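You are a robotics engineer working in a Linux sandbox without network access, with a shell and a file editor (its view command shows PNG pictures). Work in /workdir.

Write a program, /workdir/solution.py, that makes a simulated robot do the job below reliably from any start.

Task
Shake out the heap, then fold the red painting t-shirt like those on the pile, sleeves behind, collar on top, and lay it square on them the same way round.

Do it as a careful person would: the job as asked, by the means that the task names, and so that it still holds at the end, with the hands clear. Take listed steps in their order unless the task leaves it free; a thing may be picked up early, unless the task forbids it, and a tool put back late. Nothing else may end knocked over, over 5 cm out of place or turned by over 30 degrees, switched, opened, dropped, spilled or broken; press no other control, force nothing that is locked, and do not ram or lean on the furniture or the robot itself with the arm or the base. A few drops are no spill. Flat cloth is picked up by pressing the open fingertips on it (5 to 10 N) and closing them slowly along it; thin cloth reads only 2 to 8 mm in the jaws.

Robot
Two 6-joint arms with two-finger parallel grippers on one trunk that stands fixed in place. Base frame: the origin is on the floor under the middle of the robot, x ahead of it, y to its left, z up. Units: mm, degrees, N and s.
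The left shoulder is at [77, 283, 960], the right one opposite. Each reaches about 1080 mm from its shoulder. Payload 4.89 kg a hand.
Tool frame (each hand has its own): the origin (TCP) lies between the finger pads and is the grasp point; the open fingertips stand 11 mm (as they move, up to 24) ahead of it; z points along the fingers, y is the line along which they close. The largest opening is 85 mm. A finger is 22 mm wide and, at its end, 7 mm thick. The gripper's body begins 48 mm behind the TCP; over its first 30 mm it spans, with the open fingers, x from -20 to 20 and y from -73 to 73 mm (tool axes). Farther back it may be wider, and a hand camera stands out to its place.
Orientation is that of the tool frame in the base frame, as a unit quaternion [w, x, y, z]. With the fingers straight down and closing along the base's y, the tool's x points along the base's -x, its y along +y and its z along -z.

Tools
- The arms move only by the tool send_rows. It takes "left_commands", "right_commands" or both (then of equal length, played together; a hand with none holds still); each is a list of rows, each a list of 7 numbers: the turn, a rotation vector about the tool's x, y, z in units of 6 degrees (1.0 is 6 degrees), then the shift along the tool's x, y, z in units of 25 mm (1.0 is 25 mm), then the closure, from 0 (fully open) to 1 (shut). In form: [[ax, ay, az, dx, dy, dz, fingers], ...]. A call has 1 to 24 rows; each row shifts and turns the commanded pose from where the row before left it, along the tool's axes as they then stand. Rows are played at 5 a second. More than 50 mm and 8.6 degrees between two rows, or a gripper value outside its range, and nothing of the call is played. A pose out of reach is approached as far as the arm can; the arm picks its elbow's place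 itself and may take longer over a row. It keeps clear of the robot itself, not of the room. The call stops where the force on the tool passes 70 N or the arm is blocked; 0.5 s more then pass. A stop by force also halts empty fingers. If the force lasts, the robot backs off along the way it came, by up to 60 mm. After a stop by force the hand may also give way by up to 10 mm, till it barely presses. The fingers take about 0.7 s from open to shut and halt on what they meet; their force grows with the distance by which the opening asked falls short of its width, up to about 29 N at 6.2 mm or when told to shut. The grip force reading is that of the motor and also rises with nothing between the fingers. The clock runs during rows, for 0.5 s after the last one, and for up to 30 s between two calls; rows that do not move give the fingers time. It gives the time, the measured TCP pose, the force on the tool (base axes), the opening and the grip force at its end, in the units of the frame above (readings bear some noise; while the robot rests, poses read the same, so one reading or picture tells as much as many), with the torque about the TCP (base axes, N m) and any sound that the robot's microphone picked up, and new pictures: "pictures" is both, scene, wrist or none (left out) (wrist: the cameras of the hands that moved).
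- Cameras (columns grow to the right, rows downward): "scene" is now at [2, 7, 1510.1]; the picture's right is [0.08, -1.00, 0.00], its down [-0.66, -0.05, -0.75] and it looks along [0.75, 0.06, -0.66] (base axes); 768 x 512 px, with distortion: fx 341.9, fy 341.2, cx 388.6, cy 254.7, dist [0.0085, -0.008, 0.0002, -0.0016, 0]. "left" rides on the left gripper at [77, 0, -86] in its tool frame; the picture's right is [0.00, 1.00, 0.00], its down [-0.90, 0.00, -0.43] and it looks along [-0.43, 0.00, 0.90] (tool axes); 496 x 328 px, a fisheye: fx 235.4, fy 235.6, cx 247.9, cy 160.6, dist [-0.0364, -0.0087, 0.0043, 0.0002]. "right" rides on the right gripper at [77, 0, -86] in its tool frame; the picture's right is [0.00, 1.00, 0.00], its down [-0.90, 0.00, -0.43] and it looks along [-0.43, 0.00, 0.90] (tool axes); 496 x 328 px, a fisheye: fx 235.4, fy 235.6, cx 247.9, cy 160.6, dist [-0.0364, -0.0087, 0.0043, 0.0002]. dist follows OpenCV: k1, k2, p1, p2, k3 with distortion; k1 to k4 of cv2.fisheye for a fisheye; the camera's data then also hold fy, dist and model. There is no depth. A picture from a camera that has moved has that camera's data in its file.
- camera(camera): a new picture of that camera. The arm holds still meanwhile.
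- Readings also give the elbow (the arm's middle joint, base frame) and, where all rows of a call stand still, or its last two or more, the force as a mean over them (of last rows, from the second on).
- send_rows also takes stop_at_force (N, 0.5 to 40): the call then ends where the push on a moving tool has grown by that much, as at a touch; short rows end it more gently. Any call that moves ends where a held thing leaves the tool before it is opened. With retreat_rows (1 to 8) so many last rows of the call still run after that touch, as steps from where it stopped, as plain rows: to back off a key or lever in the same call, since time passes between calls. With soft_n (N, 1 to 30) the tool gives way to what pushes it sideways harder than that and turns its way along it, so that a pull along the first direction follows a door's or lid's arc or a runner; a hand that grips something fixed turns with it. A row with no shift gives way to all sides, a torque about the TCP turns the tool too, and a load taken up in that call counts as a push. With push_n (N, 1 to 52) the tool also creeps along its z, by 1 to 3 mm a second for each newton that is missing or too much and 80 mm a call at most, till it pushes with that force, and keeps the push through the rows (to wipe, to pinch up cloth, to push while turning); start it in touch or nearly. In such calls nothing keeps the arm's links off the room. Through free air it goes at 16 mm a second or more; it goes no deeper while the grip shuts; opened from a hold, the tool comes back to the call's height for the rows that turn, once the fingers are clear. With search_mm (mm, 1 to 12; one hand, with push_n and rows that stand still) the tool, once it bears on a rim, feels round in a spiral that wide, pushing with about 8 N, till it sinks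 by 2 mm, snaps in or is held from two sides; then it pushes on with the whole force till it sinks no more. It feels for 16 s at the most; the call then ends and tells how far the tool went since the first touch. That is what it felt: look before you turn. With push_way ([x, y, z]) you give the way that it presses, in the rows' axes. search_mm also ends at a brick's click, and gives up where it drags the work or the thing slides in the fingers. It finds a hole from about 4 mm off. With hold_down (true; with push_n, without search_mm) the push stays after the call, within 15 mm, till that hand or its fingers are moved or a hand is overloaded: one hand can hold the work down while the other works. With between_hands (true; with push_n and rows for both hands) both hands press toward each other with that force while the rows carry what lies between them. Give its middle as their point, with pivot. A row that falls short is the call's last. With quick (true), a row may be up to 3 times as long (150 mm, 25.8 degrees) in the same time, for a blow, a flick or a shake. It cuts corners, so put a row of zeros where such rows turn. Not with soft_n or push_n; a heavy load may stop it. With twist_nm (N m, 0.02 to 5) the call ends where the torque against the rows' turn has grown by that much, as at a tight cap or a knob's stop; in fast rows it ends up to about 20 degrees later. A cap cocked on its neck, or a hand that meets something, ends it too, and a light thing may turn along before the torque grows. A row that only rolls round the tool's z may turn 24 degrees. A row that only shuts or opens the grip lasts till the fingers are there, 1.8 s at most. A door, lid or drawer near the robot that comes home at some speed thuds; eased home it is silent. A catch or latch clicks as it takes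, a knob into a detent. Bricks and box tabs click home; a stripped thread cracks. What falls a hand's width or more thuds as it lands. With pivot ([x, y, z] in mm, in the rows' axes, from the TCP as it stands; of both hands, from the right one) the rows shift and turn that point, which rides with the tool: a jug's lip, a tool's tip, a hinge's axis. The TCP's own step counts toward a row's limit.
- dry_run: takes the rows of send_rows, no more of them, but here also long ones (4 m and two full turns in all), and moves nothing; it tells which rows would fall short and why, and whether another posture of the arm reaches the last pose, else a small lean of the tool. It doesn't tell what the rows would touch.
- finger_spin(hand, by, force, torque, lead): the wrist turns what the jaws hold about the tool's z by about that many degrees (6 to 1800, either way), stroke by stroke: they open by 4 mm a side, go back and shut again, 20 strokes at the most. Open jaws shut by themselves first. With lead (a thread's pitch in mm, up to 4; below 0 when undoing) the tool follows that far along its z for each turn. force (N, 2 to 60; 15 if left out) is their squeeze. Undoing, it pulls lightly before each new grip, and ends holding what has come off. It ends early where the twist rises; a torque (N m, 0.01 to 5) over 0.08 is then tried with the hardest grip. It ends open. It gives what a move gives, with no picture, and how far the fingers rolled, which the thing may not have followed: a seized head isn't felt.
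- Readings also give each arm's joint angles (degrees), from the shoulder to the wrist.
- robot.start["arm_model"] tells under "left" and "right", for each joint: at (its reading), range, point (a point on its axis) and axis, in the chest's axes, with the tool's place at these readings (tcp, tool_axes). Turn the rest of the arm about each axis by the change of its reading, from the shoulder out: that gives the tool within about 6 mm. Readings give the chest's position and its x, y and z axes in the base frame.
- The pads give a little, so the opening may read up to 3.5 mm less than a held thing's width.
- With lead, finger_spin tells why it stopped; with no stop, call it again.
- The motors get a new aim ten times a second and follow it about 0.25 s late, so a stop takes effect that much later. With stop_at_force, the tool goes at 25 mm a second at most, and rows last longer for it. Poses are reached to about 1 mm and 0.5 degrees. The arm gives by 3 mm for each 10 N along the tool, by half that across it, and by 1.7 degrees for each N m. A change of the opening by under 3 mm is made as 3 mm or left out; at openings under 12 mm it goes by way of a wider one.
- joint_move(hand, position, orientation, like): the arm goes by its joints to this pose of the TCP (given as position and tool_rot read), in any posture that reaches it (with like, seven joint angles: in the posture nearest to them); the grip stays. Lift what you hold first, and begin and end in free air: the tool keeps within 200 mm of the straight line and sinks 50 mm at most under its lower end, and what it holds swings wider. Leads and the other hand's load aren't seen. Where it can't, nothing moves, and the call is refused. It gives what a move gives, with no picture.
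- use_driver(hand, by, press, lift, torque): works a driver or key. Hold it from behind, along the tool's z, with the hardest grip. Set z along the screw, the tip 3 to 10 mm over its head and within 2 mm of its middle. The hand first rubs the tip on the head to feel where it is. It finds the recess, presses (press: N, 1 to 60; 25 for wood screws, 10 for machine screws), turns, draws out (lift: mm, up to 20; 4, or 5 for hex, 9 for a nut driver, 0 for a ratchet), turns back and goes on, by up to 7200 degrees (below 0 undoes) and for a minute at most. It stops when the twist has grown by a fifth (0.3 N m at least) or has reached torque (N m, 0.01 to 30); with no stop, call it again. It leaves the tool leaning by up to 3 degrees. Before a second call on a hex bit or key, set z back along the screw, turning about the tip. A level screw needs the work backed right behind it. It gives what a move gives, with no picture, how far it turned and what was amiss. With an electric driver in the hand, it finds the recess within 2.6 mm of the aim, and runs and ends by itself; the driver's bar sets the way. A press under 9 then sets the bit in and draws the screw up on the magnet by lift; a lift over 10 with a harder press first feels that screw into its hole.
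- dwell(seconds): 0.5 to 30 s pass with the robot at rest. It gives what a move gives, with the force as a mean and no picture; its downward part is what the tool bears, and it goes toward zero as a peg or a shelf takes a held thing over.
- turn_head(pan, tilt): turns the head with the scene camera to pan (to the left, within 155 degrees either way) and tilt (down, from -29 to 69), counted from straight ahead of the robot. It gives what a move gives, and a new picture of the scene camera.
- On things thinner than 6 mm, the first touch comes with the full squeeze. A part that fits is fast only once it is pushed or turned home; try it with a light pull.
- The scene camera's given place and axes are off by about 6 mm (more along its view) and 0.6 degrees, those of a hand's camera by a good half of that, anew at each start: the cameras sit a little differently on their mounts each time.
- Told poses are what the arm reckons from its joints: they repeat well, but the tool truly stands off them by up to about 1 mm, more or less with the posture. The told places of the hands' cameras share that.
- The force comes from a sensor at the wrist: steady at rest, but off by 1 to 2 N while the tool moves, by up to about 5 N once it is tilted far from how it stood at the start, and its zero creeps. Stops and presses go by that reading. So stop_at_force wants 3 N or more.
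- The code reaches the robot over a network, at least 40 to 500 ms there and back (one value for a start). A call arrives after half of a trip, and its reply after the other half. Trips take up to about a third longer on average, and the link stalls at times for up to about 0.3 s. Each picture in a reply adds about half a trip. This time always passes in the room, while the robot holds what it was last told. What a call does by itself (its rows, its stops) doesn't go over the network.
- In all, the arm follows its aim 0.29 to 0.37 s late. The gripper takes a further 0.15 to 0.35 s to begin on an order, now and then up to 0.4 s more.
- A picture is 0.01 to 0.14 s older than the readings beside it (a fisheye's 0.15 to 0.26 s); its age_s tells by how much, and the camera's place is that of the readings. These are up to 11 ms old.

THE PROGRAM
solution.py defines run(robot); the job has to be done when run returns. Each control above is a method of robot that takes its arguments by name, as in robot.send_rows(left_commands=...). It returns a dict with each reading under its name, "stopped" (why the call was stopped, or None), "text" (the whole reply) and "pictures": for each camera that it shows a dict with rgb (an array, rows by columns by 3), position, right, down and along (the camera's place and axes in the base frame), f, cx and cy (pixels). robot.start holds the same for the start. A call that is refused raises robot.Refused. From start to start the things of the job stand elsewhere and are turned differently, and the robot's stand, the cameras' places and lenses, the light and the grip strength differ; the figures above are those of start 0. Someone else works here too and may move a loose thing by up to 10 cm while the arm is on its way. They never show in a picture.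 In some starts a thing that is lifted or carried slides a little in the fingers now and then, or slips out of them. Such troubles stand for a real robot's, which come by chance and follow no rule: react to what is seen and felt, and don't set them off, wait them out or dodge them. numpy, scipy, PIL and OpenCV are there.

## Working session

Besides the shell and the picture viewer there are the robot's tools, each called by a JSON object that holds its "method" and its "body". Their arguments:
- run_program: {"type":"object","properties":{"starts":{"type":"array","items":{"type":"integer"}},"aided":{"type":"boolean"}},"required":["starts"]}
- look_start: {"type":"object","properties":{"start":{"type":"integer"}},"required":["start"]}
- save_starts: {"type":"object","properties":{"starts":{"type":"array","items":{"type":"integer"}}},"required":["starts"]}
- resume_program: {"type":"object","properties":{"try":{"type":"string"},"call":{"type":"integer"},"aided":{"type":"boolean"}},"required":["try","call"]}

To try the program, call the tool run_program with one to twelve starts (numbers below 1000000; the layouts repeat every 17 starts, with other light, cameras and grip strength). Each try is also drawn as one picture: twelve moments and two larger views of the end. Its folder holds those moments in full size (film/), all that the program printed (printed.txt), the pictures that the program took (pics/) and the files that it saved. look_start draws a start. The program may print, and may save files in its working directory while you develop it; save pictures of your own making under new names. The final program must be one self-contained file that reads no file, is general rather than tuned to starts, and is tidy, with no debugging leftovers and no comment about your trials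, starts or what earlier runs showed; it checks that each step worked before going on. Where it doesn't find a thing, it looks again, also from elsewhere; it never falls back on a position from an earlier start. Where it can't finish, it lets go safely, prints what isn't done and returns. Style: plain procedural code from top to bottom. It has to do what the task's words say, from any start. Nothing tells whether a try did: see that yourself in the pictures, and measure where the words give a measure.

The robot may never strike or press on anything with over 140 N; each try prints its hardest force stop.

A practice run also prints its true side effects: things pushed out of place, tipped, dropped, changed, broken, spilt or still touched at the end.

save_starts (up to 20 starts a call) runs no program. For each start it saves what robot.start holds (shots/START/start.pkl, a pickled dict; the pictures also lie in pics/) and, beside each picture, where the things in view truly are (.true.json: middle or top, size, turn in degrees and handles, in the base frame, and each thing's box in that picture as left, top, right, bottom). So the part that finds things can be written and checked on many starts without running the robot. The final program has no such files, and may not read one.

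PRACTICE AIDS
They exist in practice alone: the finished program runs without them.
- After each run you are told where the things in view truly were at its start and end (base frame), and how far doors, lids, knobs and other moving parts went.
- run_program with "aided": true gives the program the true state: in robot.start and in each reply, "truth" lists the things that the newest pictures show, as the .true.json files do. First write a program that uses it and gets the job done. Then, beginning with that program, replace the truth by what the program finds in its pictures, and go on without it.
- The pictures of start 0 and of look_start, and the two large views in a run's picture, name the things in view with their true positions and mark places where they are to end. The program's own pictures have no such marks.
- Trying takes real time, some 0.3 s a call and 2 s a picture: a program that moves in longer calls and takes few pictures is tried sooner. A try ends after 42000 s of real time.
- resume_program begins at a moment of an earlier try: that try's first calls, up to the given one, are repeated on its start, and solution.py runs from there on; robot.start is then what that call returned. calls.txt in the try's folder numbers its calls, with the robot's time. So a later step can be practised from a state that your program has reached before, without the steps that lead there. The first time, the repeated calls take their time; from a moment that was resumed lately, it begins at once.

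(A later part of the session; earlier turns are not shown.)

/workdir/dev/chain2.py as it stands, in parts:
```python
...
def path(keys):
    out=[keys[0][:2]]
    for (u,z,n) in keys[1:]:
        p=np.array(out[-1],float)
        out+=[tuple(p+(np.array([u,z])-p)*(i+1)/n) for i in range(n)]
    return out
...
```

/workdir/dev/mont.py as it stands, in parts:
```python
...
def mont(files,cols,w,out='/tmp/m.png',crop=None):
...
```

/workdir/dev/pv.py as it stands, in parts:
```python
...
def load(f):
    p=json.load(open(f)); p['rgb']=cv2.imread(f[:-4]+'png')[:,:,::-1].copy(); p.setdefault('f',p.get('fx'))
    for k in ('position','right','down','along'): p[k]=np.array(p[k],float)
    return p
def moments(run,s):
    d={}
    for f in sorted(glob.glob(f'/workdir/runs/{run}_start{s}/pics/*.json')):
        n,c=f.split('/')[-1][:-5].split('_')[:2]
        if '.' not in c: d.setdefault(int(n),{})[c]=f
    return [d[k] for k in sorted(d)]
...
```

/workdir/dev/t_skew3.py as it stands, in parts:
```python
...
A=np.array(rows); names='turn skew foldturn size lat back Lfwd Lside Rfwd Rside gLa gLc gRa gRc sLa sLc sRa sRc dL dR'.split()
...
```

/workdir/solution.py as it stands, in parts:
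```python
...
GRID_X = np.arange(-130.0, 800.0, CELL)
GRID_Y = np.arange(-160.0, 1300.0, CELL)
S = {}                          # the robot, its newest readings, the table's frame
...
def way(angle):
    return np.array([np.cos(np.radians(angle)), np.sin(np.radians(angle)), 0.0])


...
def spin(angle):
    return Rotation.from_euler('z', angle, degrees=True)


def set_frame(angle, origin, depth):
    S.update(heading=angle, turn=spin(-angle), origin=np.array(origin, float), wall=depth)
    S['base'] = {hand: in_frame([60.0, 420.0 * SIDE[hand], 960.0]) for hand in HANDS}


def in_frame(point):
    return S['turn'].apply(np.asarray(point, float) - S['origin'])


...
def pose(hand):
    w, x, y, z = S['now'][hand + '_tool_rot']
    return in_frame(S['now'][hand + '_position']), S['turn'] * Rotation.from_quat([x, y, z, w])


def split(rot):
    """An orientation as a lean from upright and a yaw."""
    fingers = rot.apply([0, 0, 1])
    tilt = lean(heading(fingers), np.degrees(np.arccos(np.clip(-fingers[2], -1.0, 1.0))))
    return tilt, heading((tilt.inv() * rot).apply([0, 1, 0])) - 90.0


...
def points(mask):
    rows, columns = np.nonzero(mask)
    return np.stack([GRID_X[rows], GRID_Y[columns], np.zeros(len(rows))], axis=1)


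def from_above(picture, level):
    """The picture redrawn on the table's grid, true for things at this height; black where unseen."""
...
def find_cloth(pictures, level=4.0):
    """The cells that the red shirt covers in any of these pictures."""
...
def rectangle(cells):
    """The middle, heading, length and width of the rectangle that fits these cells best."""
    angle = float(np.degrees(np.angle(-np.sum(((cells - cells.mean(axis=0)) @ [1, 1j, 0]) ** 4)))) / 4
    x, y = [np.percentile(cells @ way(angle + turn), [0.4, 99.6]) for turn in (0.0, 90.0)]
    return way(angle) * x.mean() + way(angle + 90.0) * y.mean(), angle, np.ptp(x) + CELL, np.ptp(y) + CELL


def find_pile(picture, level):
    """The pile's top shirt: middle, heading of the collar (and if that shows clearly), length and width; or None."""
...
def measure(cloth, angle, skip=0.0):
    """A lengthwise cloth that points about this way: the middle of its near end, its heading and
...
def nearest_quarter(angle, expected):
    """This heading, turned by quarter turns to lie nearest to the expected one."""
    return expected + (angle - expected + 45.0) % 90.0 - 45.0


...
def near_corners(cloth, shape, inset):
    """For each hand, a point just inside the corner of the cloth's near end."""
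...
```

View /tmp/m.png

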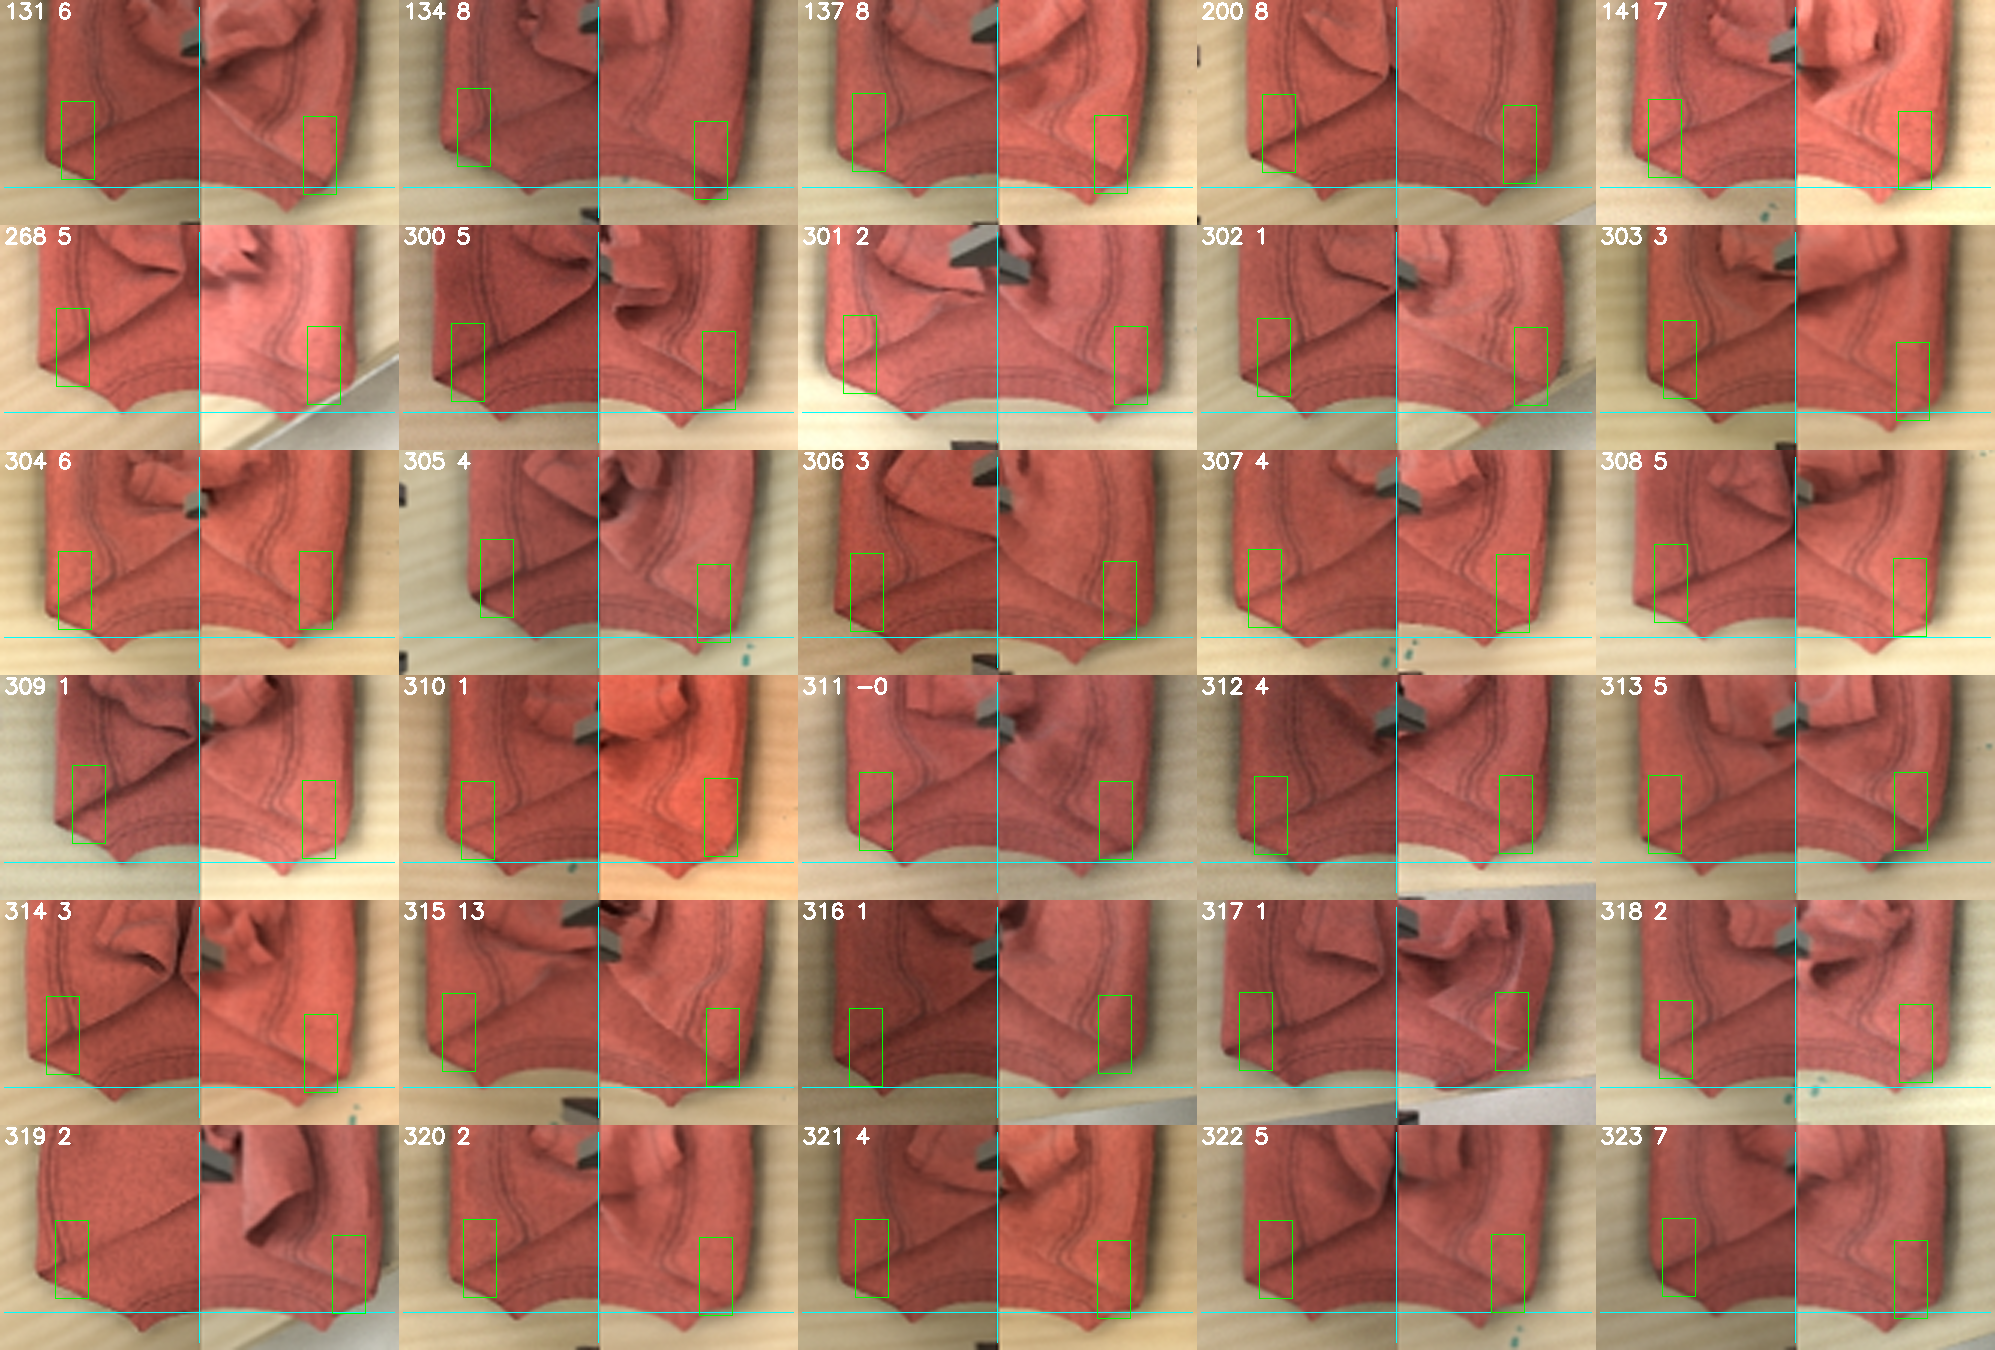

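```bash
cd /workdir/dev; cat >> t_skew3.py <<'E'
N=dict(zip(names,A.T)); d=N['gLa']-N['gRa']; ds=N['sLa']-N['sRa']; tilt=N['Rfwd']-N['Lfwd']; side=(N['gLc']+N['gRc']+N['sLc']+N['sRc'])/2
print('mean d',d.mean(),ds.mean(),'side',side.mean(), side.std())
for y in ('turn','skew','foldturn','lat','size'):
    X=np.c_[np.ones(len(d)),d,ds,tilt,side]; b,*_=np.linalg.lstsq(X,N[y],rcond=None); res=N[y]-X@b
    se=np.sqrt(np.diag(np.linalg.inv(X.T@X))*res.var()*len(d)/(len(d)-5))
    print(y,'const,d,ds,tilt,side',b.round(2),'se',se.round(2),'res',res.std().round(1),'of',N[y].std().round(1))
E
python3 t_skew3.py | tail -6; cat > t_hem.py <<'E'
import sys,numpy as np,cv2,pickle
sys.path.insert(0,'/workdir'); import solution as M
from solution import *
R=[]
for r in pickle.load(open('skew.pkl','rb')):
    if r['run']<'020': continue
    set_frame(*r['fr']); o,a,L,sl=r['shape']; c=points(r['strip'])-o; al,ac=c@way(a),c@way(a+90)
    ys=np.arange(-80,81,10.); hem=[al[abs(ac-y)<5].max() for y in ys]
    g=near_corners(r['strip'],r['shape'],18.)
    mid=sl[:,1:].mean(1); w=sl[:,1]-sl[:,2]
    R.append([np.polyfit(ys,hem,1)[0]*165,(g['left']-g['right'])@way(a),*[mid[i:i+5].mean() for i in (2,10,20,30,39)],*[w[i:i+5].mean() for i in (2,10,20,30,39)]])
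R=np.array(R); print(R.mean(0).round(1),R.std(0).round(1),np.corrcoef(R[:,0],R[:,1])[0,1],sep='\n')
E
python3 t_hem.py
```

```text
mean d 8.672864750557483 -1.2638610929148402 side 1.5896138088353562 3.108284454123236
turn const,d,ds,tilt,side [ 1.72  0.15  0.06 -0.    0.21] se [0.59 0.06 0.11 0.02 0.11] res 2.3 of 2.6
skew const,d,ds,tilt,side [ 0.18  0.07  0.24 -0.05  0.12] se [0.52 0.05 0.1  0.02 0.1 ] res 2.0 of 2.5
foldturn const,d,ds,tilt,side [ 1.54  0.08 -0.18  0.05  0.08] se [0.44 0.04 0.08 0.02 0.08] res 1.7 of 2.3
lat const,d,ds,tilt,side [-0.91 -0.48  0.11 -0.03 -0.06] se [1.39 0.13 0.26 0.05 0.26] res 5.5 of 6.5
size const,d,ds,tilt,side [ 2.5345e+02 -7.0000e-02 -9.0000e-02  5.0000e-02  1.1400e+00] se [1.74 0.16 0.32 0.06 0.32] res 6.9 of 7.9
[ 4.600e+00  8.500e+00  2.300e+00 -1.000e-01 -1.500e+00 -6.000e-01
  2.100e+00  2.102e+02  2.124e+02  2.150e+02  2.140e+02  2.046e+02]
[7.6 6.3 1.6 0.4 1.1 1.1 2.2 7.  5.9 5.3 6.3 9.5]
0.26149874057216466
```

```bash
nproc; cd /workdir/runs; for s in 300 305 315 323 304 313; do echo $s $(ls -d 02[34]_start$s) $(wc -l < $(ls -d 02[34]_start$s)/calls.txt); done; cat 025_start315/calls.txt | tail -22 | head -6; ls 025_start315/pics | head
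```

```text
2
300 023_start300 86
305 023_start305 92
315 024_start315 85
323 024_start323 84
304 023_start304 86
313 024_start313 86
67 177.7 s send_rows
68 180.3 s send_rows
69 183.3 s send_rows
70 183.6 s camera
71 184.0 s camera
72 184.5 s camera
096_left.json
096_left.png
097_right.json
097_right.png
098_scene.json
098_scene.png
100_left.json
100_left.png
101_right.json
101_right.png
```

```bash
cd /workdir/dev; python3 - <<'E'
import json
t=json.load(open('/workdir/shots/9/pics/000_left.true.json'))['things']+json.load(open('/workdir/shots/9/pics/000_scene.true.json'))['things']
for o in t: print({k:v for k,v in o.items() if k!='box'})
E
cat > t_lay.py <<'E'
import sys,glob,re,numpy as np,cv2,pickle
sys.path.insert(0,'/workdir'); import solution as M, pv, mont
from solution import *
def foldskew(c,fo,fa):
    cells=points(c)-fo; al,ac=cells@way(fa),cells@way(fa+90)
    ys=np.arange(-70,71,10.); xs=[al[abs(ac-y)<5].min() for y in ys]
    return np.degrees(np.arctan(np.polyfit(ys,xs,1)[0]))
rows=[]; ims=[]; keep=[]
for r in pickle.load(open('skew.pkl','rb')):
    if r['run']<sys.argv[1]: continue
    set_frame(*r['fr']); o,a,_,_=r['shape']; fo,fa,size,sl=measure(r['packet'],a)
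    if size>300: continue
    ms=pv.moments(r['run'],r['s']); i=[k for k,m in enumerate(ms) if 'left' in m and np.allclose(pv.json.load(open(m['left']))['position'],r['pic']['position'])][-1]
    z=[in_frame(pv.json.load(open(m['left']))['position'])[2] if 'left' in m else 999 for m in ms]
    js=[k for k in range(i+1,len(ms)-1) if z[k]<300]
    if not js: continue
    j=js[0]
    while z[j+1]<300: j+=1
    pile=find_pile(pv.load(ms[js[0]-1]['left']),32.)
    if pile is None: continue
    pa=nearest_quarter(pile['angle'],fa); pm=pile['middle']
    after=pv.load(ms[j+1]['left']); c=find_cloth([after],52.)
    if np.linalg.norm(points(c).mean(0)-pm)>60: continue
    P=points(c)-pm; al,ac=P@way(pa),P@way(pa+90)
    m,an,l,w=rectangle(points(c)); turn=nearest_quarter(an,pa)-pa
    o2,a2,s2,sl2=measure(c,pa)
    ext=[-al.min()+1-122,al.max()+1-122,ac.max()+1-107.5,-ac.min()+1-107.5]
    row=[fa-a,foldskew(r['packet'],fo,fa),size,np.median(sl[:,1]-sl[:,2]),pa-fa,turn,a2-pa,foldskew(c,o2,a2),np.ptp(al)+2,np.ptp(ac)+2,*ext,(m-pm)@way(pa),(m-pm)@way(pa+90),pile['length']+19,pile['width']+10]
    rows.append(row); print(r['s'],' '.join('%6.1f'%v for v in row))
    set_frame(r['fr'][0]+pa,r['fr'][1]+spin(r['fr'][0]).apply(pm),1e4); M.S['origin']=M.S['origin']-spin(r['fr'][0]+pa).apply([300,300,0])
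    v=from_above(after,52.); i0,j0=np.searchsorted(GRID_X,300),np.searchsorted(GRID_Y,300)
    im=cv2.resize(v[i0-80:i0+81,j0-80:j0+81][::-1,::-1,::-1],(322,322),interpolation=cv2.INTER_CUBIC)
    cv2.rectangle(im,(161-107,161-122),(161+107,161+122),(0,255,0),1); cv2.putText(im,r['s'],(4,18),0,0.6,(0,0,0),2); ims.append(im)
A=np.array(rows); names='turn skew size width pa-fa fturn fmid fskew flen fwid near far L R offa offc plen pwid'.split()
print('   ',' '.join('%6s'%n for n in names)); print('mn ',' '.join('%6.1f'%v for v in A.mean(0))); print('sd ',' '.join('%6.1f'%v for v in A.std(0)))
C=np.corrcoef(A.T)
for i in (1,2,4,5,8): print('%-3s'%names[i][:3],' '.join('%6.2f'%v for v in C[i]))
pickle.dump((names,A),open('lay.pkl','wb')); mont.mont(ims,8,250)
E
python3 t_lay.py 021
```

```text
{'name': 'red painting t-shirt', 'centre': [638.0, -222.0, 775.0], 'corners': [[547.0, -247.0, 799.0], [619.0, -317.0, 771.0], [762.0, -227.0, 745.0], [688.0, -114.0, 743.0]], 'top_z': 843.0, 'own_corners': [[575.0, -235.0, 741.0], [633.0, -198.0, 741.0], [740.0, -252.0, 741.0], [655.0, -264.0, 741.0]], 'lies_open': 0.17, 'neck': [650.0, -246.0, 816.0]}
{'name': 'red painting t-shirt', 'centre': [638.0, -222.0, 775.0], 'corners': [[547.0, -247.0, 799.0], [619.0, -317.0, 771.0], [762.0, -227.0, 745.0], [688.0, -114.0, 743.0]], 'top_z': 843.0, 'own_corners': [[575.0, -235.0, 741.0], [633.0, -198.0, 741.0], [740.0, -252.0, 741.0], [655.0, -264.0, 741.0]], 'lies_open': 0.17, 'neck': [650.0, -246.0, 816.0]}
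137    8.1    4.1  264.4  210.0   -4.1    0.7    0.3    2.0  261.4  235.8    4.8   12.6   15.4    5.4    1.4    2.4  250.8  219.2
141    4.5    1.7  249.0  204.1   -3.9    0.6    2.8    5.8  253.0  223.1    0.7    8.3   10.6   -2.6    1.0    5.5  244.8  214.4
147    1.2   -5.4  260.7  200.4   -3.7    4.6    2.3   -0.4  262.8  233.5    6.0   12.8   11.5    6.9   -0.1   -0.6  243.1  212.9
150    1.3   -2.4  242.4  209.1   -3.9    0.3   -0.3   -0.7  243.3  225.3   -9.6    8.9    6.5    3.8    7.6    0.6  243.4  213.3
152    2.4    1.9  251.4  207.4   -3.0   -0.2   -1.4    0.3  253.9  228.0   -0.1   10.0    1.9   11.0    1.6   -3.3  245.2  215.1
183    3.5    1.8  247.1  203.5   -2.7    1.0    0.6    1.4  252.1  230.1   -1.9   10.1   13.9    1.2    3.0    5.4  243.4  212.0
200    7.7    5.9  259.3  218.8   -2.6   -1.9   -2.1    1.3  256.0  245.0    1.8   10.2   13.3   16.6    4.5    1.2  244.7  213.5
137    1.8    1.1  257.5  212.3   -4.2    3.0    0.2    1.6  263.9  245.0    5.2   14.7   17.8   12.2    0.2   -0.2  250.6  219.8
141    7.1    3.0  242.5  220.9   -3.9   -0.3    1.4    4.6  256.4  240.7    0.9   11.5   16.0    9.7    1.5    3.5  244.7  214.9
150    1.4   -2.6  244.0  195.6   -4.3    3.7    4.3    2.4  247.4  228.1   -4.6    8.0   15.9   -2.8    3.4    5.3  243.3  213.6
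152    1.4   -0.4  254.3  208.8   -3.4    1.0   -0.2   -0.1  257.7  240.7    2.7   11.0   13.0   12.7    0.5   -1.6  245.2  215.1
231    3.8   -1.1  250.9  217.5   -4.9    1.5    2.3    4.5  261.0  227.4    2.3   14.7    8.6    3.8    1.9    1.8  246.0  215.0
234    3.5    1.0  266.2  213.1   -3.9    2.6    4.1    4.4  259.9  244.7    2.8   13.1   21.3    8.3    1.3    6.4  247.6  216.8
300    5.1   -0.8  259.0  212.1   -2.9    2.1    2.2    1.6  263.2  234.8    5.7   13.5   13.2    6.5    1.1    2.5  248.9  217.4
301    2.5    0.1  261.8  212.2   -4.0   -0.3   -1.0   -0.3  260.4  235.3    3.2   13.2    6.1   14.1    2.2   -4.1  249.4  218.4
302    0.8   -1.8  254.8  203.4   -4.5    4.2    4.7    1.5  257.3  235.7   -1.8   15.1   22.2   -1.5    5.4    8.0  246.2  216.0
303    2.7    1.5  244.4  204.4   -4.2   -0.1    0.8    4.3  247.3  231.4   -2.1    5.4   12.9    3.5    2.0    4.8  247.6  216.6
304    5.9    0.6  257.3  208.0   -4.6    0.2    1.0    2.5  259.3  222.0    2.8   12.5    8.7   -1.7    1.5    4.6  246.8  216.8
305    4.4    2.8  243.8  190.7   -3.5   -2.1   -1.0    3.1  250.0  225.1    1.9    4.1    2.4    7.7    1.7    0.3  241.1  211.7
306    2.8   -0.0  268.0  204.4   -3.4    0.5    0.9    2.9  270.6  225.3   10.3   16.4    9.3    1.0    0.8    3.6  245.4  215.1
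307    4.3    1.8  271.1  205.0   -3.9    2.1    2.1    2.6  273.6  226.8   11.2   18.5   10.4    1.4    0.0    2.2  250.2  219.4
308    5.4    6.1  248.4  202.1   -4.1   -1.9    0.6    5.1  252.3  223.3    2.1    6.2    6.6    1.7    2.2    3.1  244.7  214.2
309    1.0    1.1  244.9  208.8   -4.3    0.6    1.2    1.5  248.2  225.7   -1.9    6.0    9.8    0.9    1.7    3.3  246.2  215.0
310    1.2   -0.5  254.1  206.4   -3.8    4.5    4.7    2.8  260.7  228.4    5.7   11.0    9.2    4.2   -2.0    2.0  244.8  214.4
311   -0.3   -1.3  254.7  207.5   -3.6   -0.5   -2.1   -1.0  258.1  227.9    1.3   12.8   -0.8   13.7    2.7   -6.0  247.8  217.5
312    3.6    3.4  254.0  204.0   -5.2   -2.9   -1.2    3.4  262.6  226.5    6.4   12.2    3.5    8.0    3.0   -0.2  249.4  219.1
313    4.9   -2.1  265.6  205.0   -3.7    3.4    1.5   -2.7  274.0  226.5   17.1   12.9    7.0    4.5   -2.1   -2.2  246.2  215.8
314    2.5    0.5  247.7  201.8   -3.8    0.7    0.0    0.0  252.3  232.7   -2.0   10.2   10.6    7.1    2.8    0.7  247.9  217.3
315   13.5    6.6  242.9  226.5   -3.9   -5.9   -3.4    5.6  260.2  253.6    4.3   11.9   16.5   22.1    5.0    1.6  246.3  216.4
316    1.2   -2.7  268.0  214.4   -4.1    3.9    4.1    1.8  270.8  238.6   11.0   15.8   13.9    9.7   -1.1    0.9  248.0  217.3
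317    1.5    0.8  250.4  207.9   -3.7    0.4    2.6    4.1  252.6  236.5   -3.6   12.2   10.3   11.2    6.4    1.7  246.4  215.7
318    2.0   -1.1  253.9  206.3   -3.8    2.8    4.3    3.3  260.4  238.6    3.2   13.2   17.1    6.5    2.5    3.0  248.2  217.4
319    2.0   -0.7  244.0  212.9   -3.4    3.1    1.5   -0.5  254.8  247.3   -6.0   16.8   22.4    9.9    7.9    3.2  247.6  216.9
320    2.1   -0.9  259.1  205.0   -4.1    2.1    1.6    0.8  264.6  225.8    3.6   17.0    9.2    1.6    1.9    3.2  249.2  218.2
321    3.5    0.1  264.6  202.8   -4.1    1.6    1.6    2.1  261.1  226.4    2.3   14.7    9.1    2.2    2.9    4.1  246.9  216.5
322    4.8    0.1  250.5  206.1   -3.6   -1.0    0.1    3.0  248.2  218.3   -1.2    5.3    2.9    0.4    3.3    1.5  246.0  216.2
323    7.0    0.4  246.6  202.7   -5.0    0.3    1.2    3.4  251.3  224.4   -2.9   10.1   10.6   -1.2    4.5    5.2  246.3  216.1
      turn   skew   size  width  pa-fa  fturn   fmid  fskew   flen   fwid   near    far      L      R   offa   offc   plen   pwid
mn     3.6    0.6  254.0  207.6   -3.9    0.9    1.1    2.1  257.9  232.0    2.2   11.7   11.1    5.9    2.3    2.0  246.5  216.0
sd     2.6    2.5    8.2    6.6    0.6    2.2    2.0    2.0    7.3    8.1    5.1    3.4    5.5    5.7    2.2    2.9    2.2    2.0
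ske   0.70   1.00  -0.20   0.29   0.09  -0.77  -0.54   0.51  -0.15   0.20  -0.02  -0.30  -0.03   0.31   0.14   0.08   0.06   0.05
siz  -0.09  -0.20   1.00   0.05   0.08   0.38   0.21  -0.24   0.83   0.02   0.75   0.65   0.02   0.01  -0.53  -0.14   0.48   0.45
pa-   0.00   0.09   0.08   0.09   1.00  -0.01  -0.22  -0.32  -0.01   0.26   0.03  -0.06   0.02   0.35  -0.02  -0.23  -0.28  -0.36
ftu  -0.61  -0.77   0.38  -0.23  -0.01   1.00   0.81  -0.36   0.31   0.01   0.16   0.43   0.40  -0.37  -0.33   0.20   0.10   0.06
fle   0.07  -0.15   0.83   0.21  -0.01   0.31   0.17  -0.16   1.00   0.17   0.91   0.78   0.09   0.15  -0.58  -0.20   0.49   0.49
```

View /tmp/m.png

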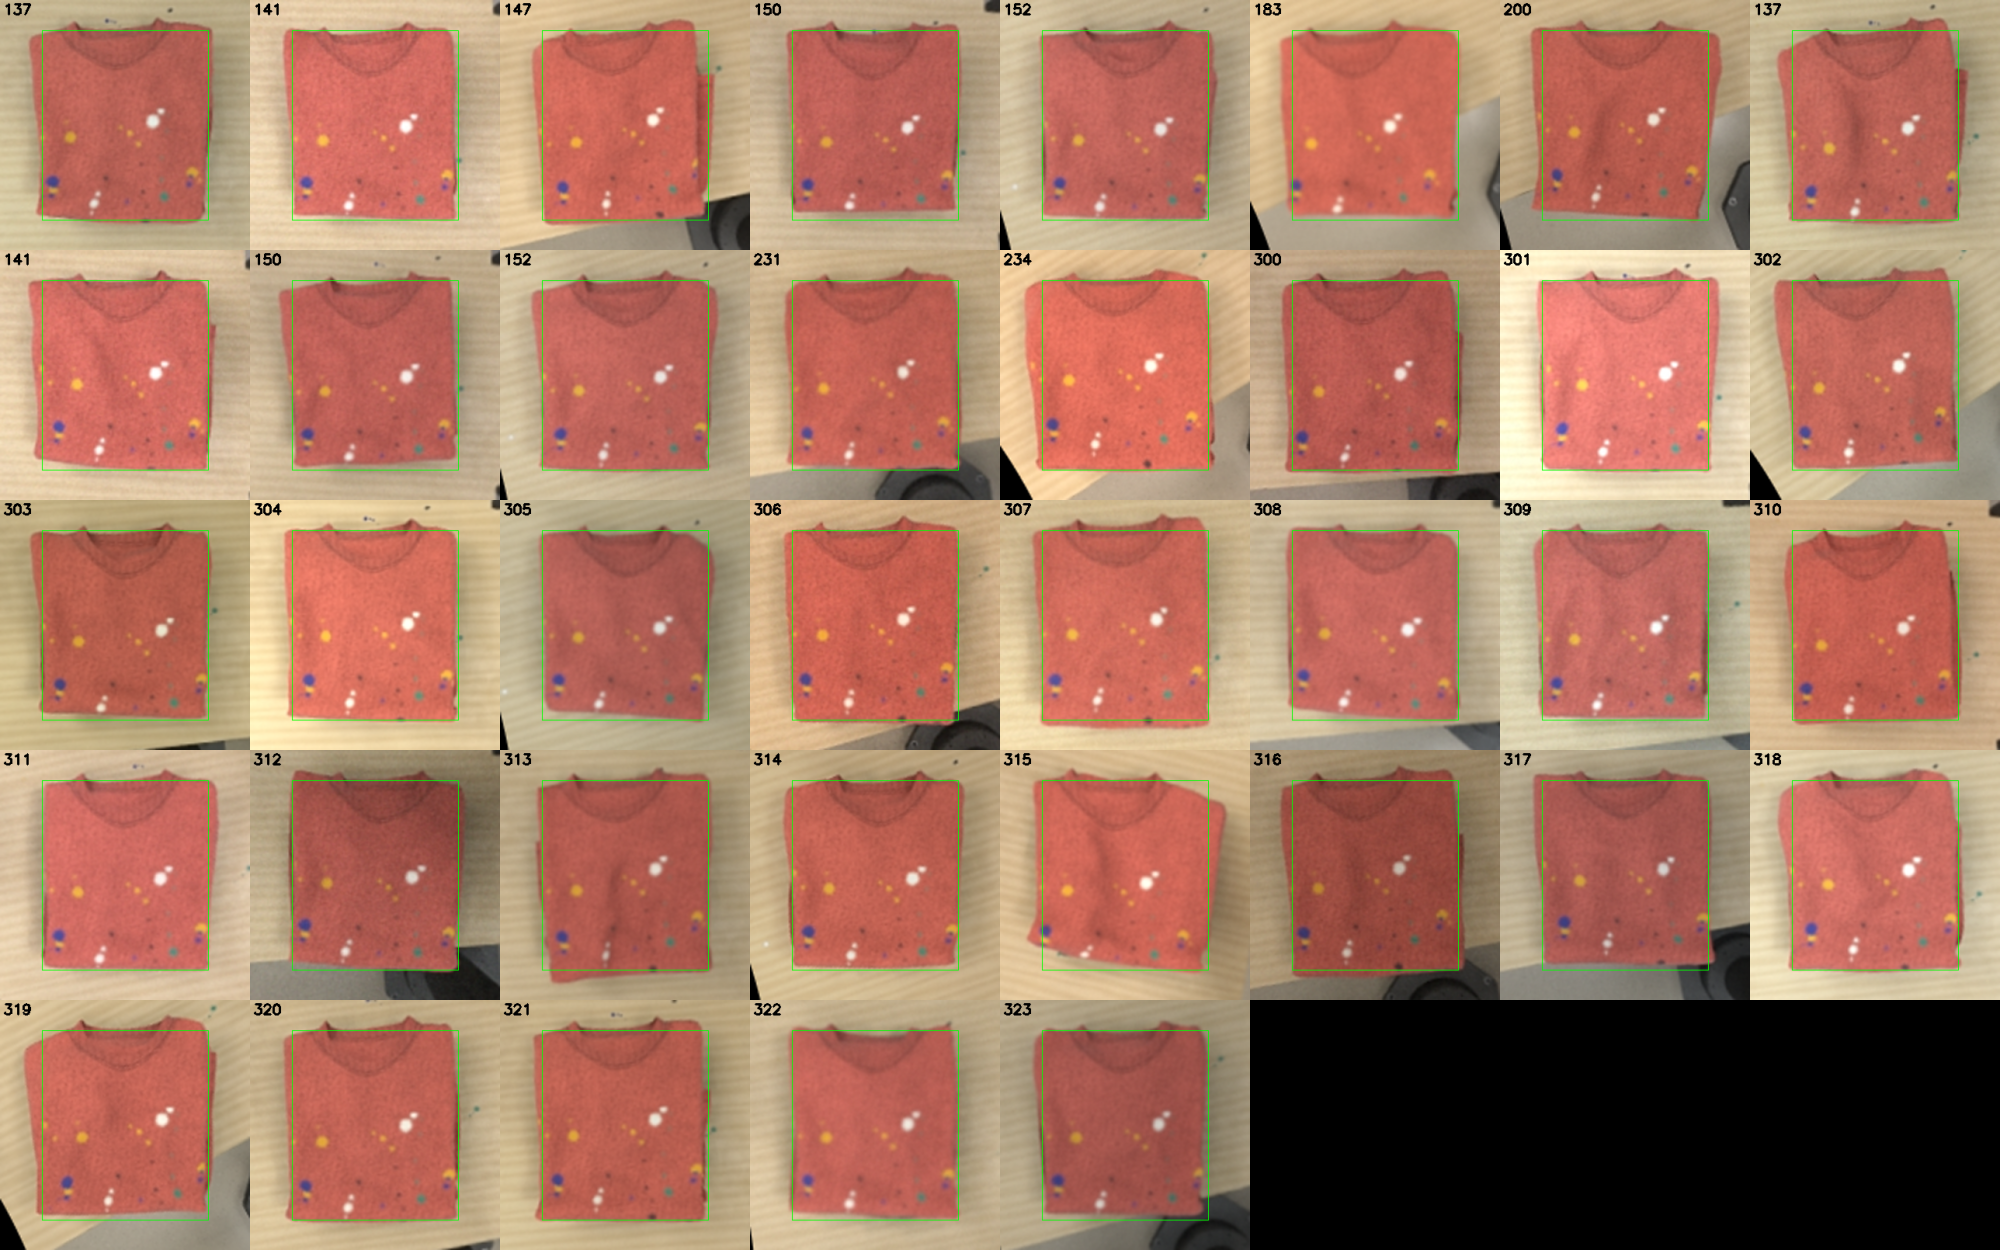

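```bash
cd /workdir/dev; cat > t_cal.py <<'E'
import sys,glob,pickle,numpy as np,cv2
sys.path.insert(0,'/workdir'); import solution as M
from solution import *
shown=False
for d in sorted(glob.glob('/workdir/runs/02[012]_start*')):
    fs=sorted(glob.glob(d+'/k*_laid.pkl'))
    if not fs: continue
    r=pickle.load(open(fs[0],'rb')); set_frame(*r['frame'])
    if not r.get('truth'): continue
    red=[o for o in r['truth'] if o['name'].startswith('red')]
    if not shown: print(r['truth']); shown=True
    if not red: continue
    o=red[0]; K=np.array([in_frame(k) for k in o['corners']]); c=find_cloth([r['pictures']['left']],52.)
    m,a,l,w=rectangle(points(c)); P=points(c)-m; al,ac=P@way(a),P@way(a+90)
    Kl=np.c_[(K-m)@way(a),(K-m)@way(a+90),K[:,2]]
    def corner_(sx,sy):
        i=np.argmax(al*sx+ac*sy); return al[i],ac[i]
    C=np.array([corner_(np.sign(k[0]),np.sign(k[1])) for k in Kl])
    n=in_frame(o['neck'])
    print(d[-12:],'top %.0f'%(o['top_z']-738),'z',K[:,2].round(),'pic-truth out',((C-Kl[:,:2])*np.sign(Kl[:,:2])).mean(0).round(1),'neck',round((n-m)@way(a)),round(al[abs(ac-(n-m)@way(a+90))<4].max()),round(n[2]),'ext %.0f %.0f rect %.0f %.0f'%(np.ptp(al)+2,np.ptp(ac)+2,l,w),'truth',np.ptp(Kl[:,0]).round(),np.ptp(Kl[:,1]).round())
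E
python3 t_cal.py; grep -h '"folded' -A12 ../shots/0/pics/*.true.json | head -5; python3 - <<'E'
import json,glob
for f in glob.glob('/workdir/shots/[015]/pics/*.true.json'):
    for o in json.load(open(f))['things']:
        if o['name'].startswith('fold'): print(f[-28:],o)
E
```

```text
[{'name': 'red painting t-shirt', 'centre': [518.0, 185.0, 793.0], 'corners': [[401.0, 90.0, 791.0], [634.0, 63.0, 785.0], [639.0, 297.0, 782.0], [418.0, 295.0, 803.0]], 'top_z': 815.0, 'own_corners': [[601.0, 200.0, 790.0], [586.0, 106.0, 791.0], [561.0, 154.0, 786.0], [566.0, 233.0, 790.0]], 'lies_open': 0.31, 'neck': [646.0, 183.0, 773.0]}, {'name': 'folded painting t-shirt', 'centre': [520.0, 183.0, 771.0], 'size': [215.0, 244.0, 21.0], 'yaw': -92.0, 'tilt': 0, 'foot_top_z': [761.0, 781.0]}, {'name': 'folded painting t-shirt', 'centre': [530.0, 180.0, 750.0], 'size': [215.0, 244.0, 21.0], 'yaw': -95.0, 'tilt': 0, 'foot_top_z': [738.0, 762.0]}]
021_start137 top 77 z [53. 47. 44. 65.] pic-truth out [ 2.8 -1.6] neck 124 120 35 ext 262 235 rect 252 227 truth 234.0 234.0
021_start141 top 77 z [67. 45. 64. 59.] pic-truth out [ 2.  -1.2] neck 126 116 41 ext 255 222 rect 244 217 truth 238.0 213.0
021_start147 top 75 z [56. 50. 41. 48.] pic-truth out [-3.6 -2.4] neck 124 117 37 ext 256 232 rect 249 225 truth 248.0 213.0
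021_start150 top 77 z [48. 66. 67. 63.] pic-truth out [1.4 0.1] neck 120 111 41 ext 244 225 rect 237 218 truth 234.0 213.0
021_start152 top 78 z [55. 56. 56. 61.] pic-truth out [ 1.4 -0.7] neck 122 115 41 ext 254 228 rect 243 220 truth 233.0 218.0
021_start183 top 77 z [60. 56. 49. 69.] pic-truth out [ 0.4 -2.5] neck 116 112 39 ext 253 231 rect 239 225 truth 227.0 229.0
021_start200 top 78 z [62. 42. 49. 67.] pic-truth out [-0.7 -3.7] neck 130 114 26 ext 254 246 rect 242 236 truth 239.0 247.0
022_start137 top 80 z [58. 64. 47. 69.] pic-truth out [3.7 0.6] neck 120 117 42 ext 264 244 rect 254 231 truth 242.0 217.0
022_start141 top 80 z [56. 75. 48. 55.] pic-truth out [-0.8 -0.7] neck 130 117 35 ext 255 241 rect 245 232 truth 236.0 228.0
022_start150 top 79 z [60. 55. 55. 55.] pic-truth out [ 1.4 -2.5] neck 121 113 44 ext 243 223 rect 235 217 truth 225.0 221.0
022_start152 top 77 z [69. 42. 50. 65.] pic-truth out [-0.6 -2. ] neck 125 120 41 ext 257 240 rect 247 231 truth 229.0 238.0
022_start231 top 80 z [66. 49. 50. 57.] pic-truth out [0.5 1.8] neck 122 117 38 ext 262 225 rect 249 219 truth 234.0 216.0
022_start234 top 76 z [54. 34. 32. 64.] pic-truth out [-0.7 -2.7] neck 125 120 29 ext 260 239 rect 251 234 truth 243.0 234.0
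{"time_s": 0.0, "things": [{"name": "red painting t-shirt", "centre": [788.0, 73.0, 775.0], "corners": [[705.0, 18.0, 800.0], [791.0, -24.0, 771.0], [910.0, 97.0, 745.0], [812.0, 190.0, 743.0]], "top_z": 843.0, "own_corners": [[729.0, 46.0, 741.0], [778.0, 96.0, 741.0], [894.0, 68.0, 741.0], [814.0, 36.0, 741.0]], "lies_open": 0.17, "neck": [805.0, 52.0, 816.0], "box": [70, 120, 168, 207]}, {"name": "folded painting t-shirt", "centre": [658.0, 637.0, 771.0], "size": [215.0, 244.0, 21.0], "yaw": -82.0, "tilt": 0, "foot_top_z": [761.0, 781.0], "box": [336, 28, 439, 160]}, {"name": "folded painting t-shirt", "centre": [670.0, 648.0, 750.0], "size": [215.0, 244.0, 21.0], "yaw": -84.0, "tilt": 0, "foot_top_z": [738.0, 762.0], "box": [341, 77, 368, 157]}]}
--
{"time_s": 0.0, "things": [{"name": "red painting t-shirt", "centre": [788.0, 73.0, 775.0], "corners": [[705.0, 18.0, 800.0], [791.0, -24.0, 771.0], [910.0, 97.0, 745.0], [812.0, 190.0, 743.0]], "top_z": 843.0, "own_corners": [[729.0, 46.0, 741.0], [778.0, 96.0, 741.0], [894.0, 68.0, 741.0], [814.0, 36.0, 741.0]], "lies_open": 0.17, "neck": [805.0, 52.0, 816.0], "box": [338, 145, 420, 224]}, {"name": "folded painting t-shirt", "centre": [658.0, 637.0, 771.0], "size": [215.0, 244.0, 21.0], "yaw": -82.0, "tilt": 0, "foot_top_z": [761.0, 781.0], "box": [479, 102, 501, 173]}, {"name": "folded painting t-shirt", "centre": [670.0, 648.0, 750.0], "size": [215.0, 244.0, 21.0], "yaw": -84.0, "tilt": 0, "foot_top_z": [738.0, 762.0], "box": [475, 97, 501, 170]}]}
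--
{"time_s": 0.0, "things": [{"name": "red painting t-shirt", "centre": [788.0, 73.0, 775.0], "corners": [[705.0, 18.0, 800.0], [791.0, -24.0, 771.0], [910.0, 97.0, 745.0], [812.0, 190.0, 743.0]], "top_z": 843.0, "own_corners": [[729.0, 46.0, 741.0], [778.0, 96.0, 741.0], [894.0, 68.0, 741.0], [814.0, 36.0, 741.0]], "lies_open": 0.17, "neck": [805.0, 52.0, 816.0], "box": [351, 245, 418, 290]}, {"name": "folded painting t-shirt", "centre": [658.0, 637.0, 771.0], "size": [215.0, 244.0, 21.0], "yaw": -82.0, "tilt": 0, "foot_top_z": [761.0, 781.0], "box": [142, 256, 236, 316]}, {"name": "folded painting t-shirt", "centre": [670.0, 648.0, 750.0], "size": [215.0, 244.0, 21.0], "yaw": -84.0, "tilt": 0, "foot_top_z": [738.0, 762.0], "box": [143, 264, 237, 319]}]}
s/0/pics/000_scene.true.json {'name': 'folded painting t-shirt', 'centre': [658.0, 637.0, 771.0], 'size': [215.0, 244.0, 21.0], 'yaw': -82.0, 'tilt': 0, 'foot_top_z': [761.0, 781.0], 'box': [142, 256, 236, 316]}
s/0/pics/000_scene.true.json {'name': 'folded painting t-shirt', 'centre': [670.0, 648.0, 750.0], 'size': [215.0, 244.0, 21.0], 'yaw': -84.0, 'tilt': 0, 'foot_top_z': [738.0, 762.0], 'box': [143, 264, 237, 319]}
s/0/pics/000_right.true.json {'name': 'folded painting t-shirt', 'centre': [658.0, 637.0, 771.0], 'size': [215.0, 244.0, 21.0], 'yaw': -82.0, 'tilt': 0, 'foot_top_z': [761.0, 781.0], 'box': [479, 102, 501, 173]}
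s/0/pics/000_right.true.json {'name': 'folded painting t-shirt', 'centre': [670.0, 648.0, 750.0], 'size': [215.0, 244.0, 21.0], 'yaw': -84.0, 'tilt': 0, 'foot_top_z': [738.0, 762.0], 'box': [475, 97, 501, 170]}
ts/0/pics/000_left.true.json {'name': 'folded painting t-shirt', 'centre': [658.0, 637.0, 771.0], 'size': [215.0, 244.0, 21.0], 'yaw': -82.0, 'tilt': 0, 'foot_top_z': [761.0, 781.0], 'box': [336, 28, 439, 160]}
ts/0/pics/000_left.true.json {'name': 'folded painting t-shirt', 'centre': [670.0, 648.0, 750.0], 'size': [215.0, 244.0, 21.0], 'yaw': -84.0, 'tilt': 0, 'foot_top_z': [738.0, 762.0], 'box': [341, 77, 368, 157]}
```

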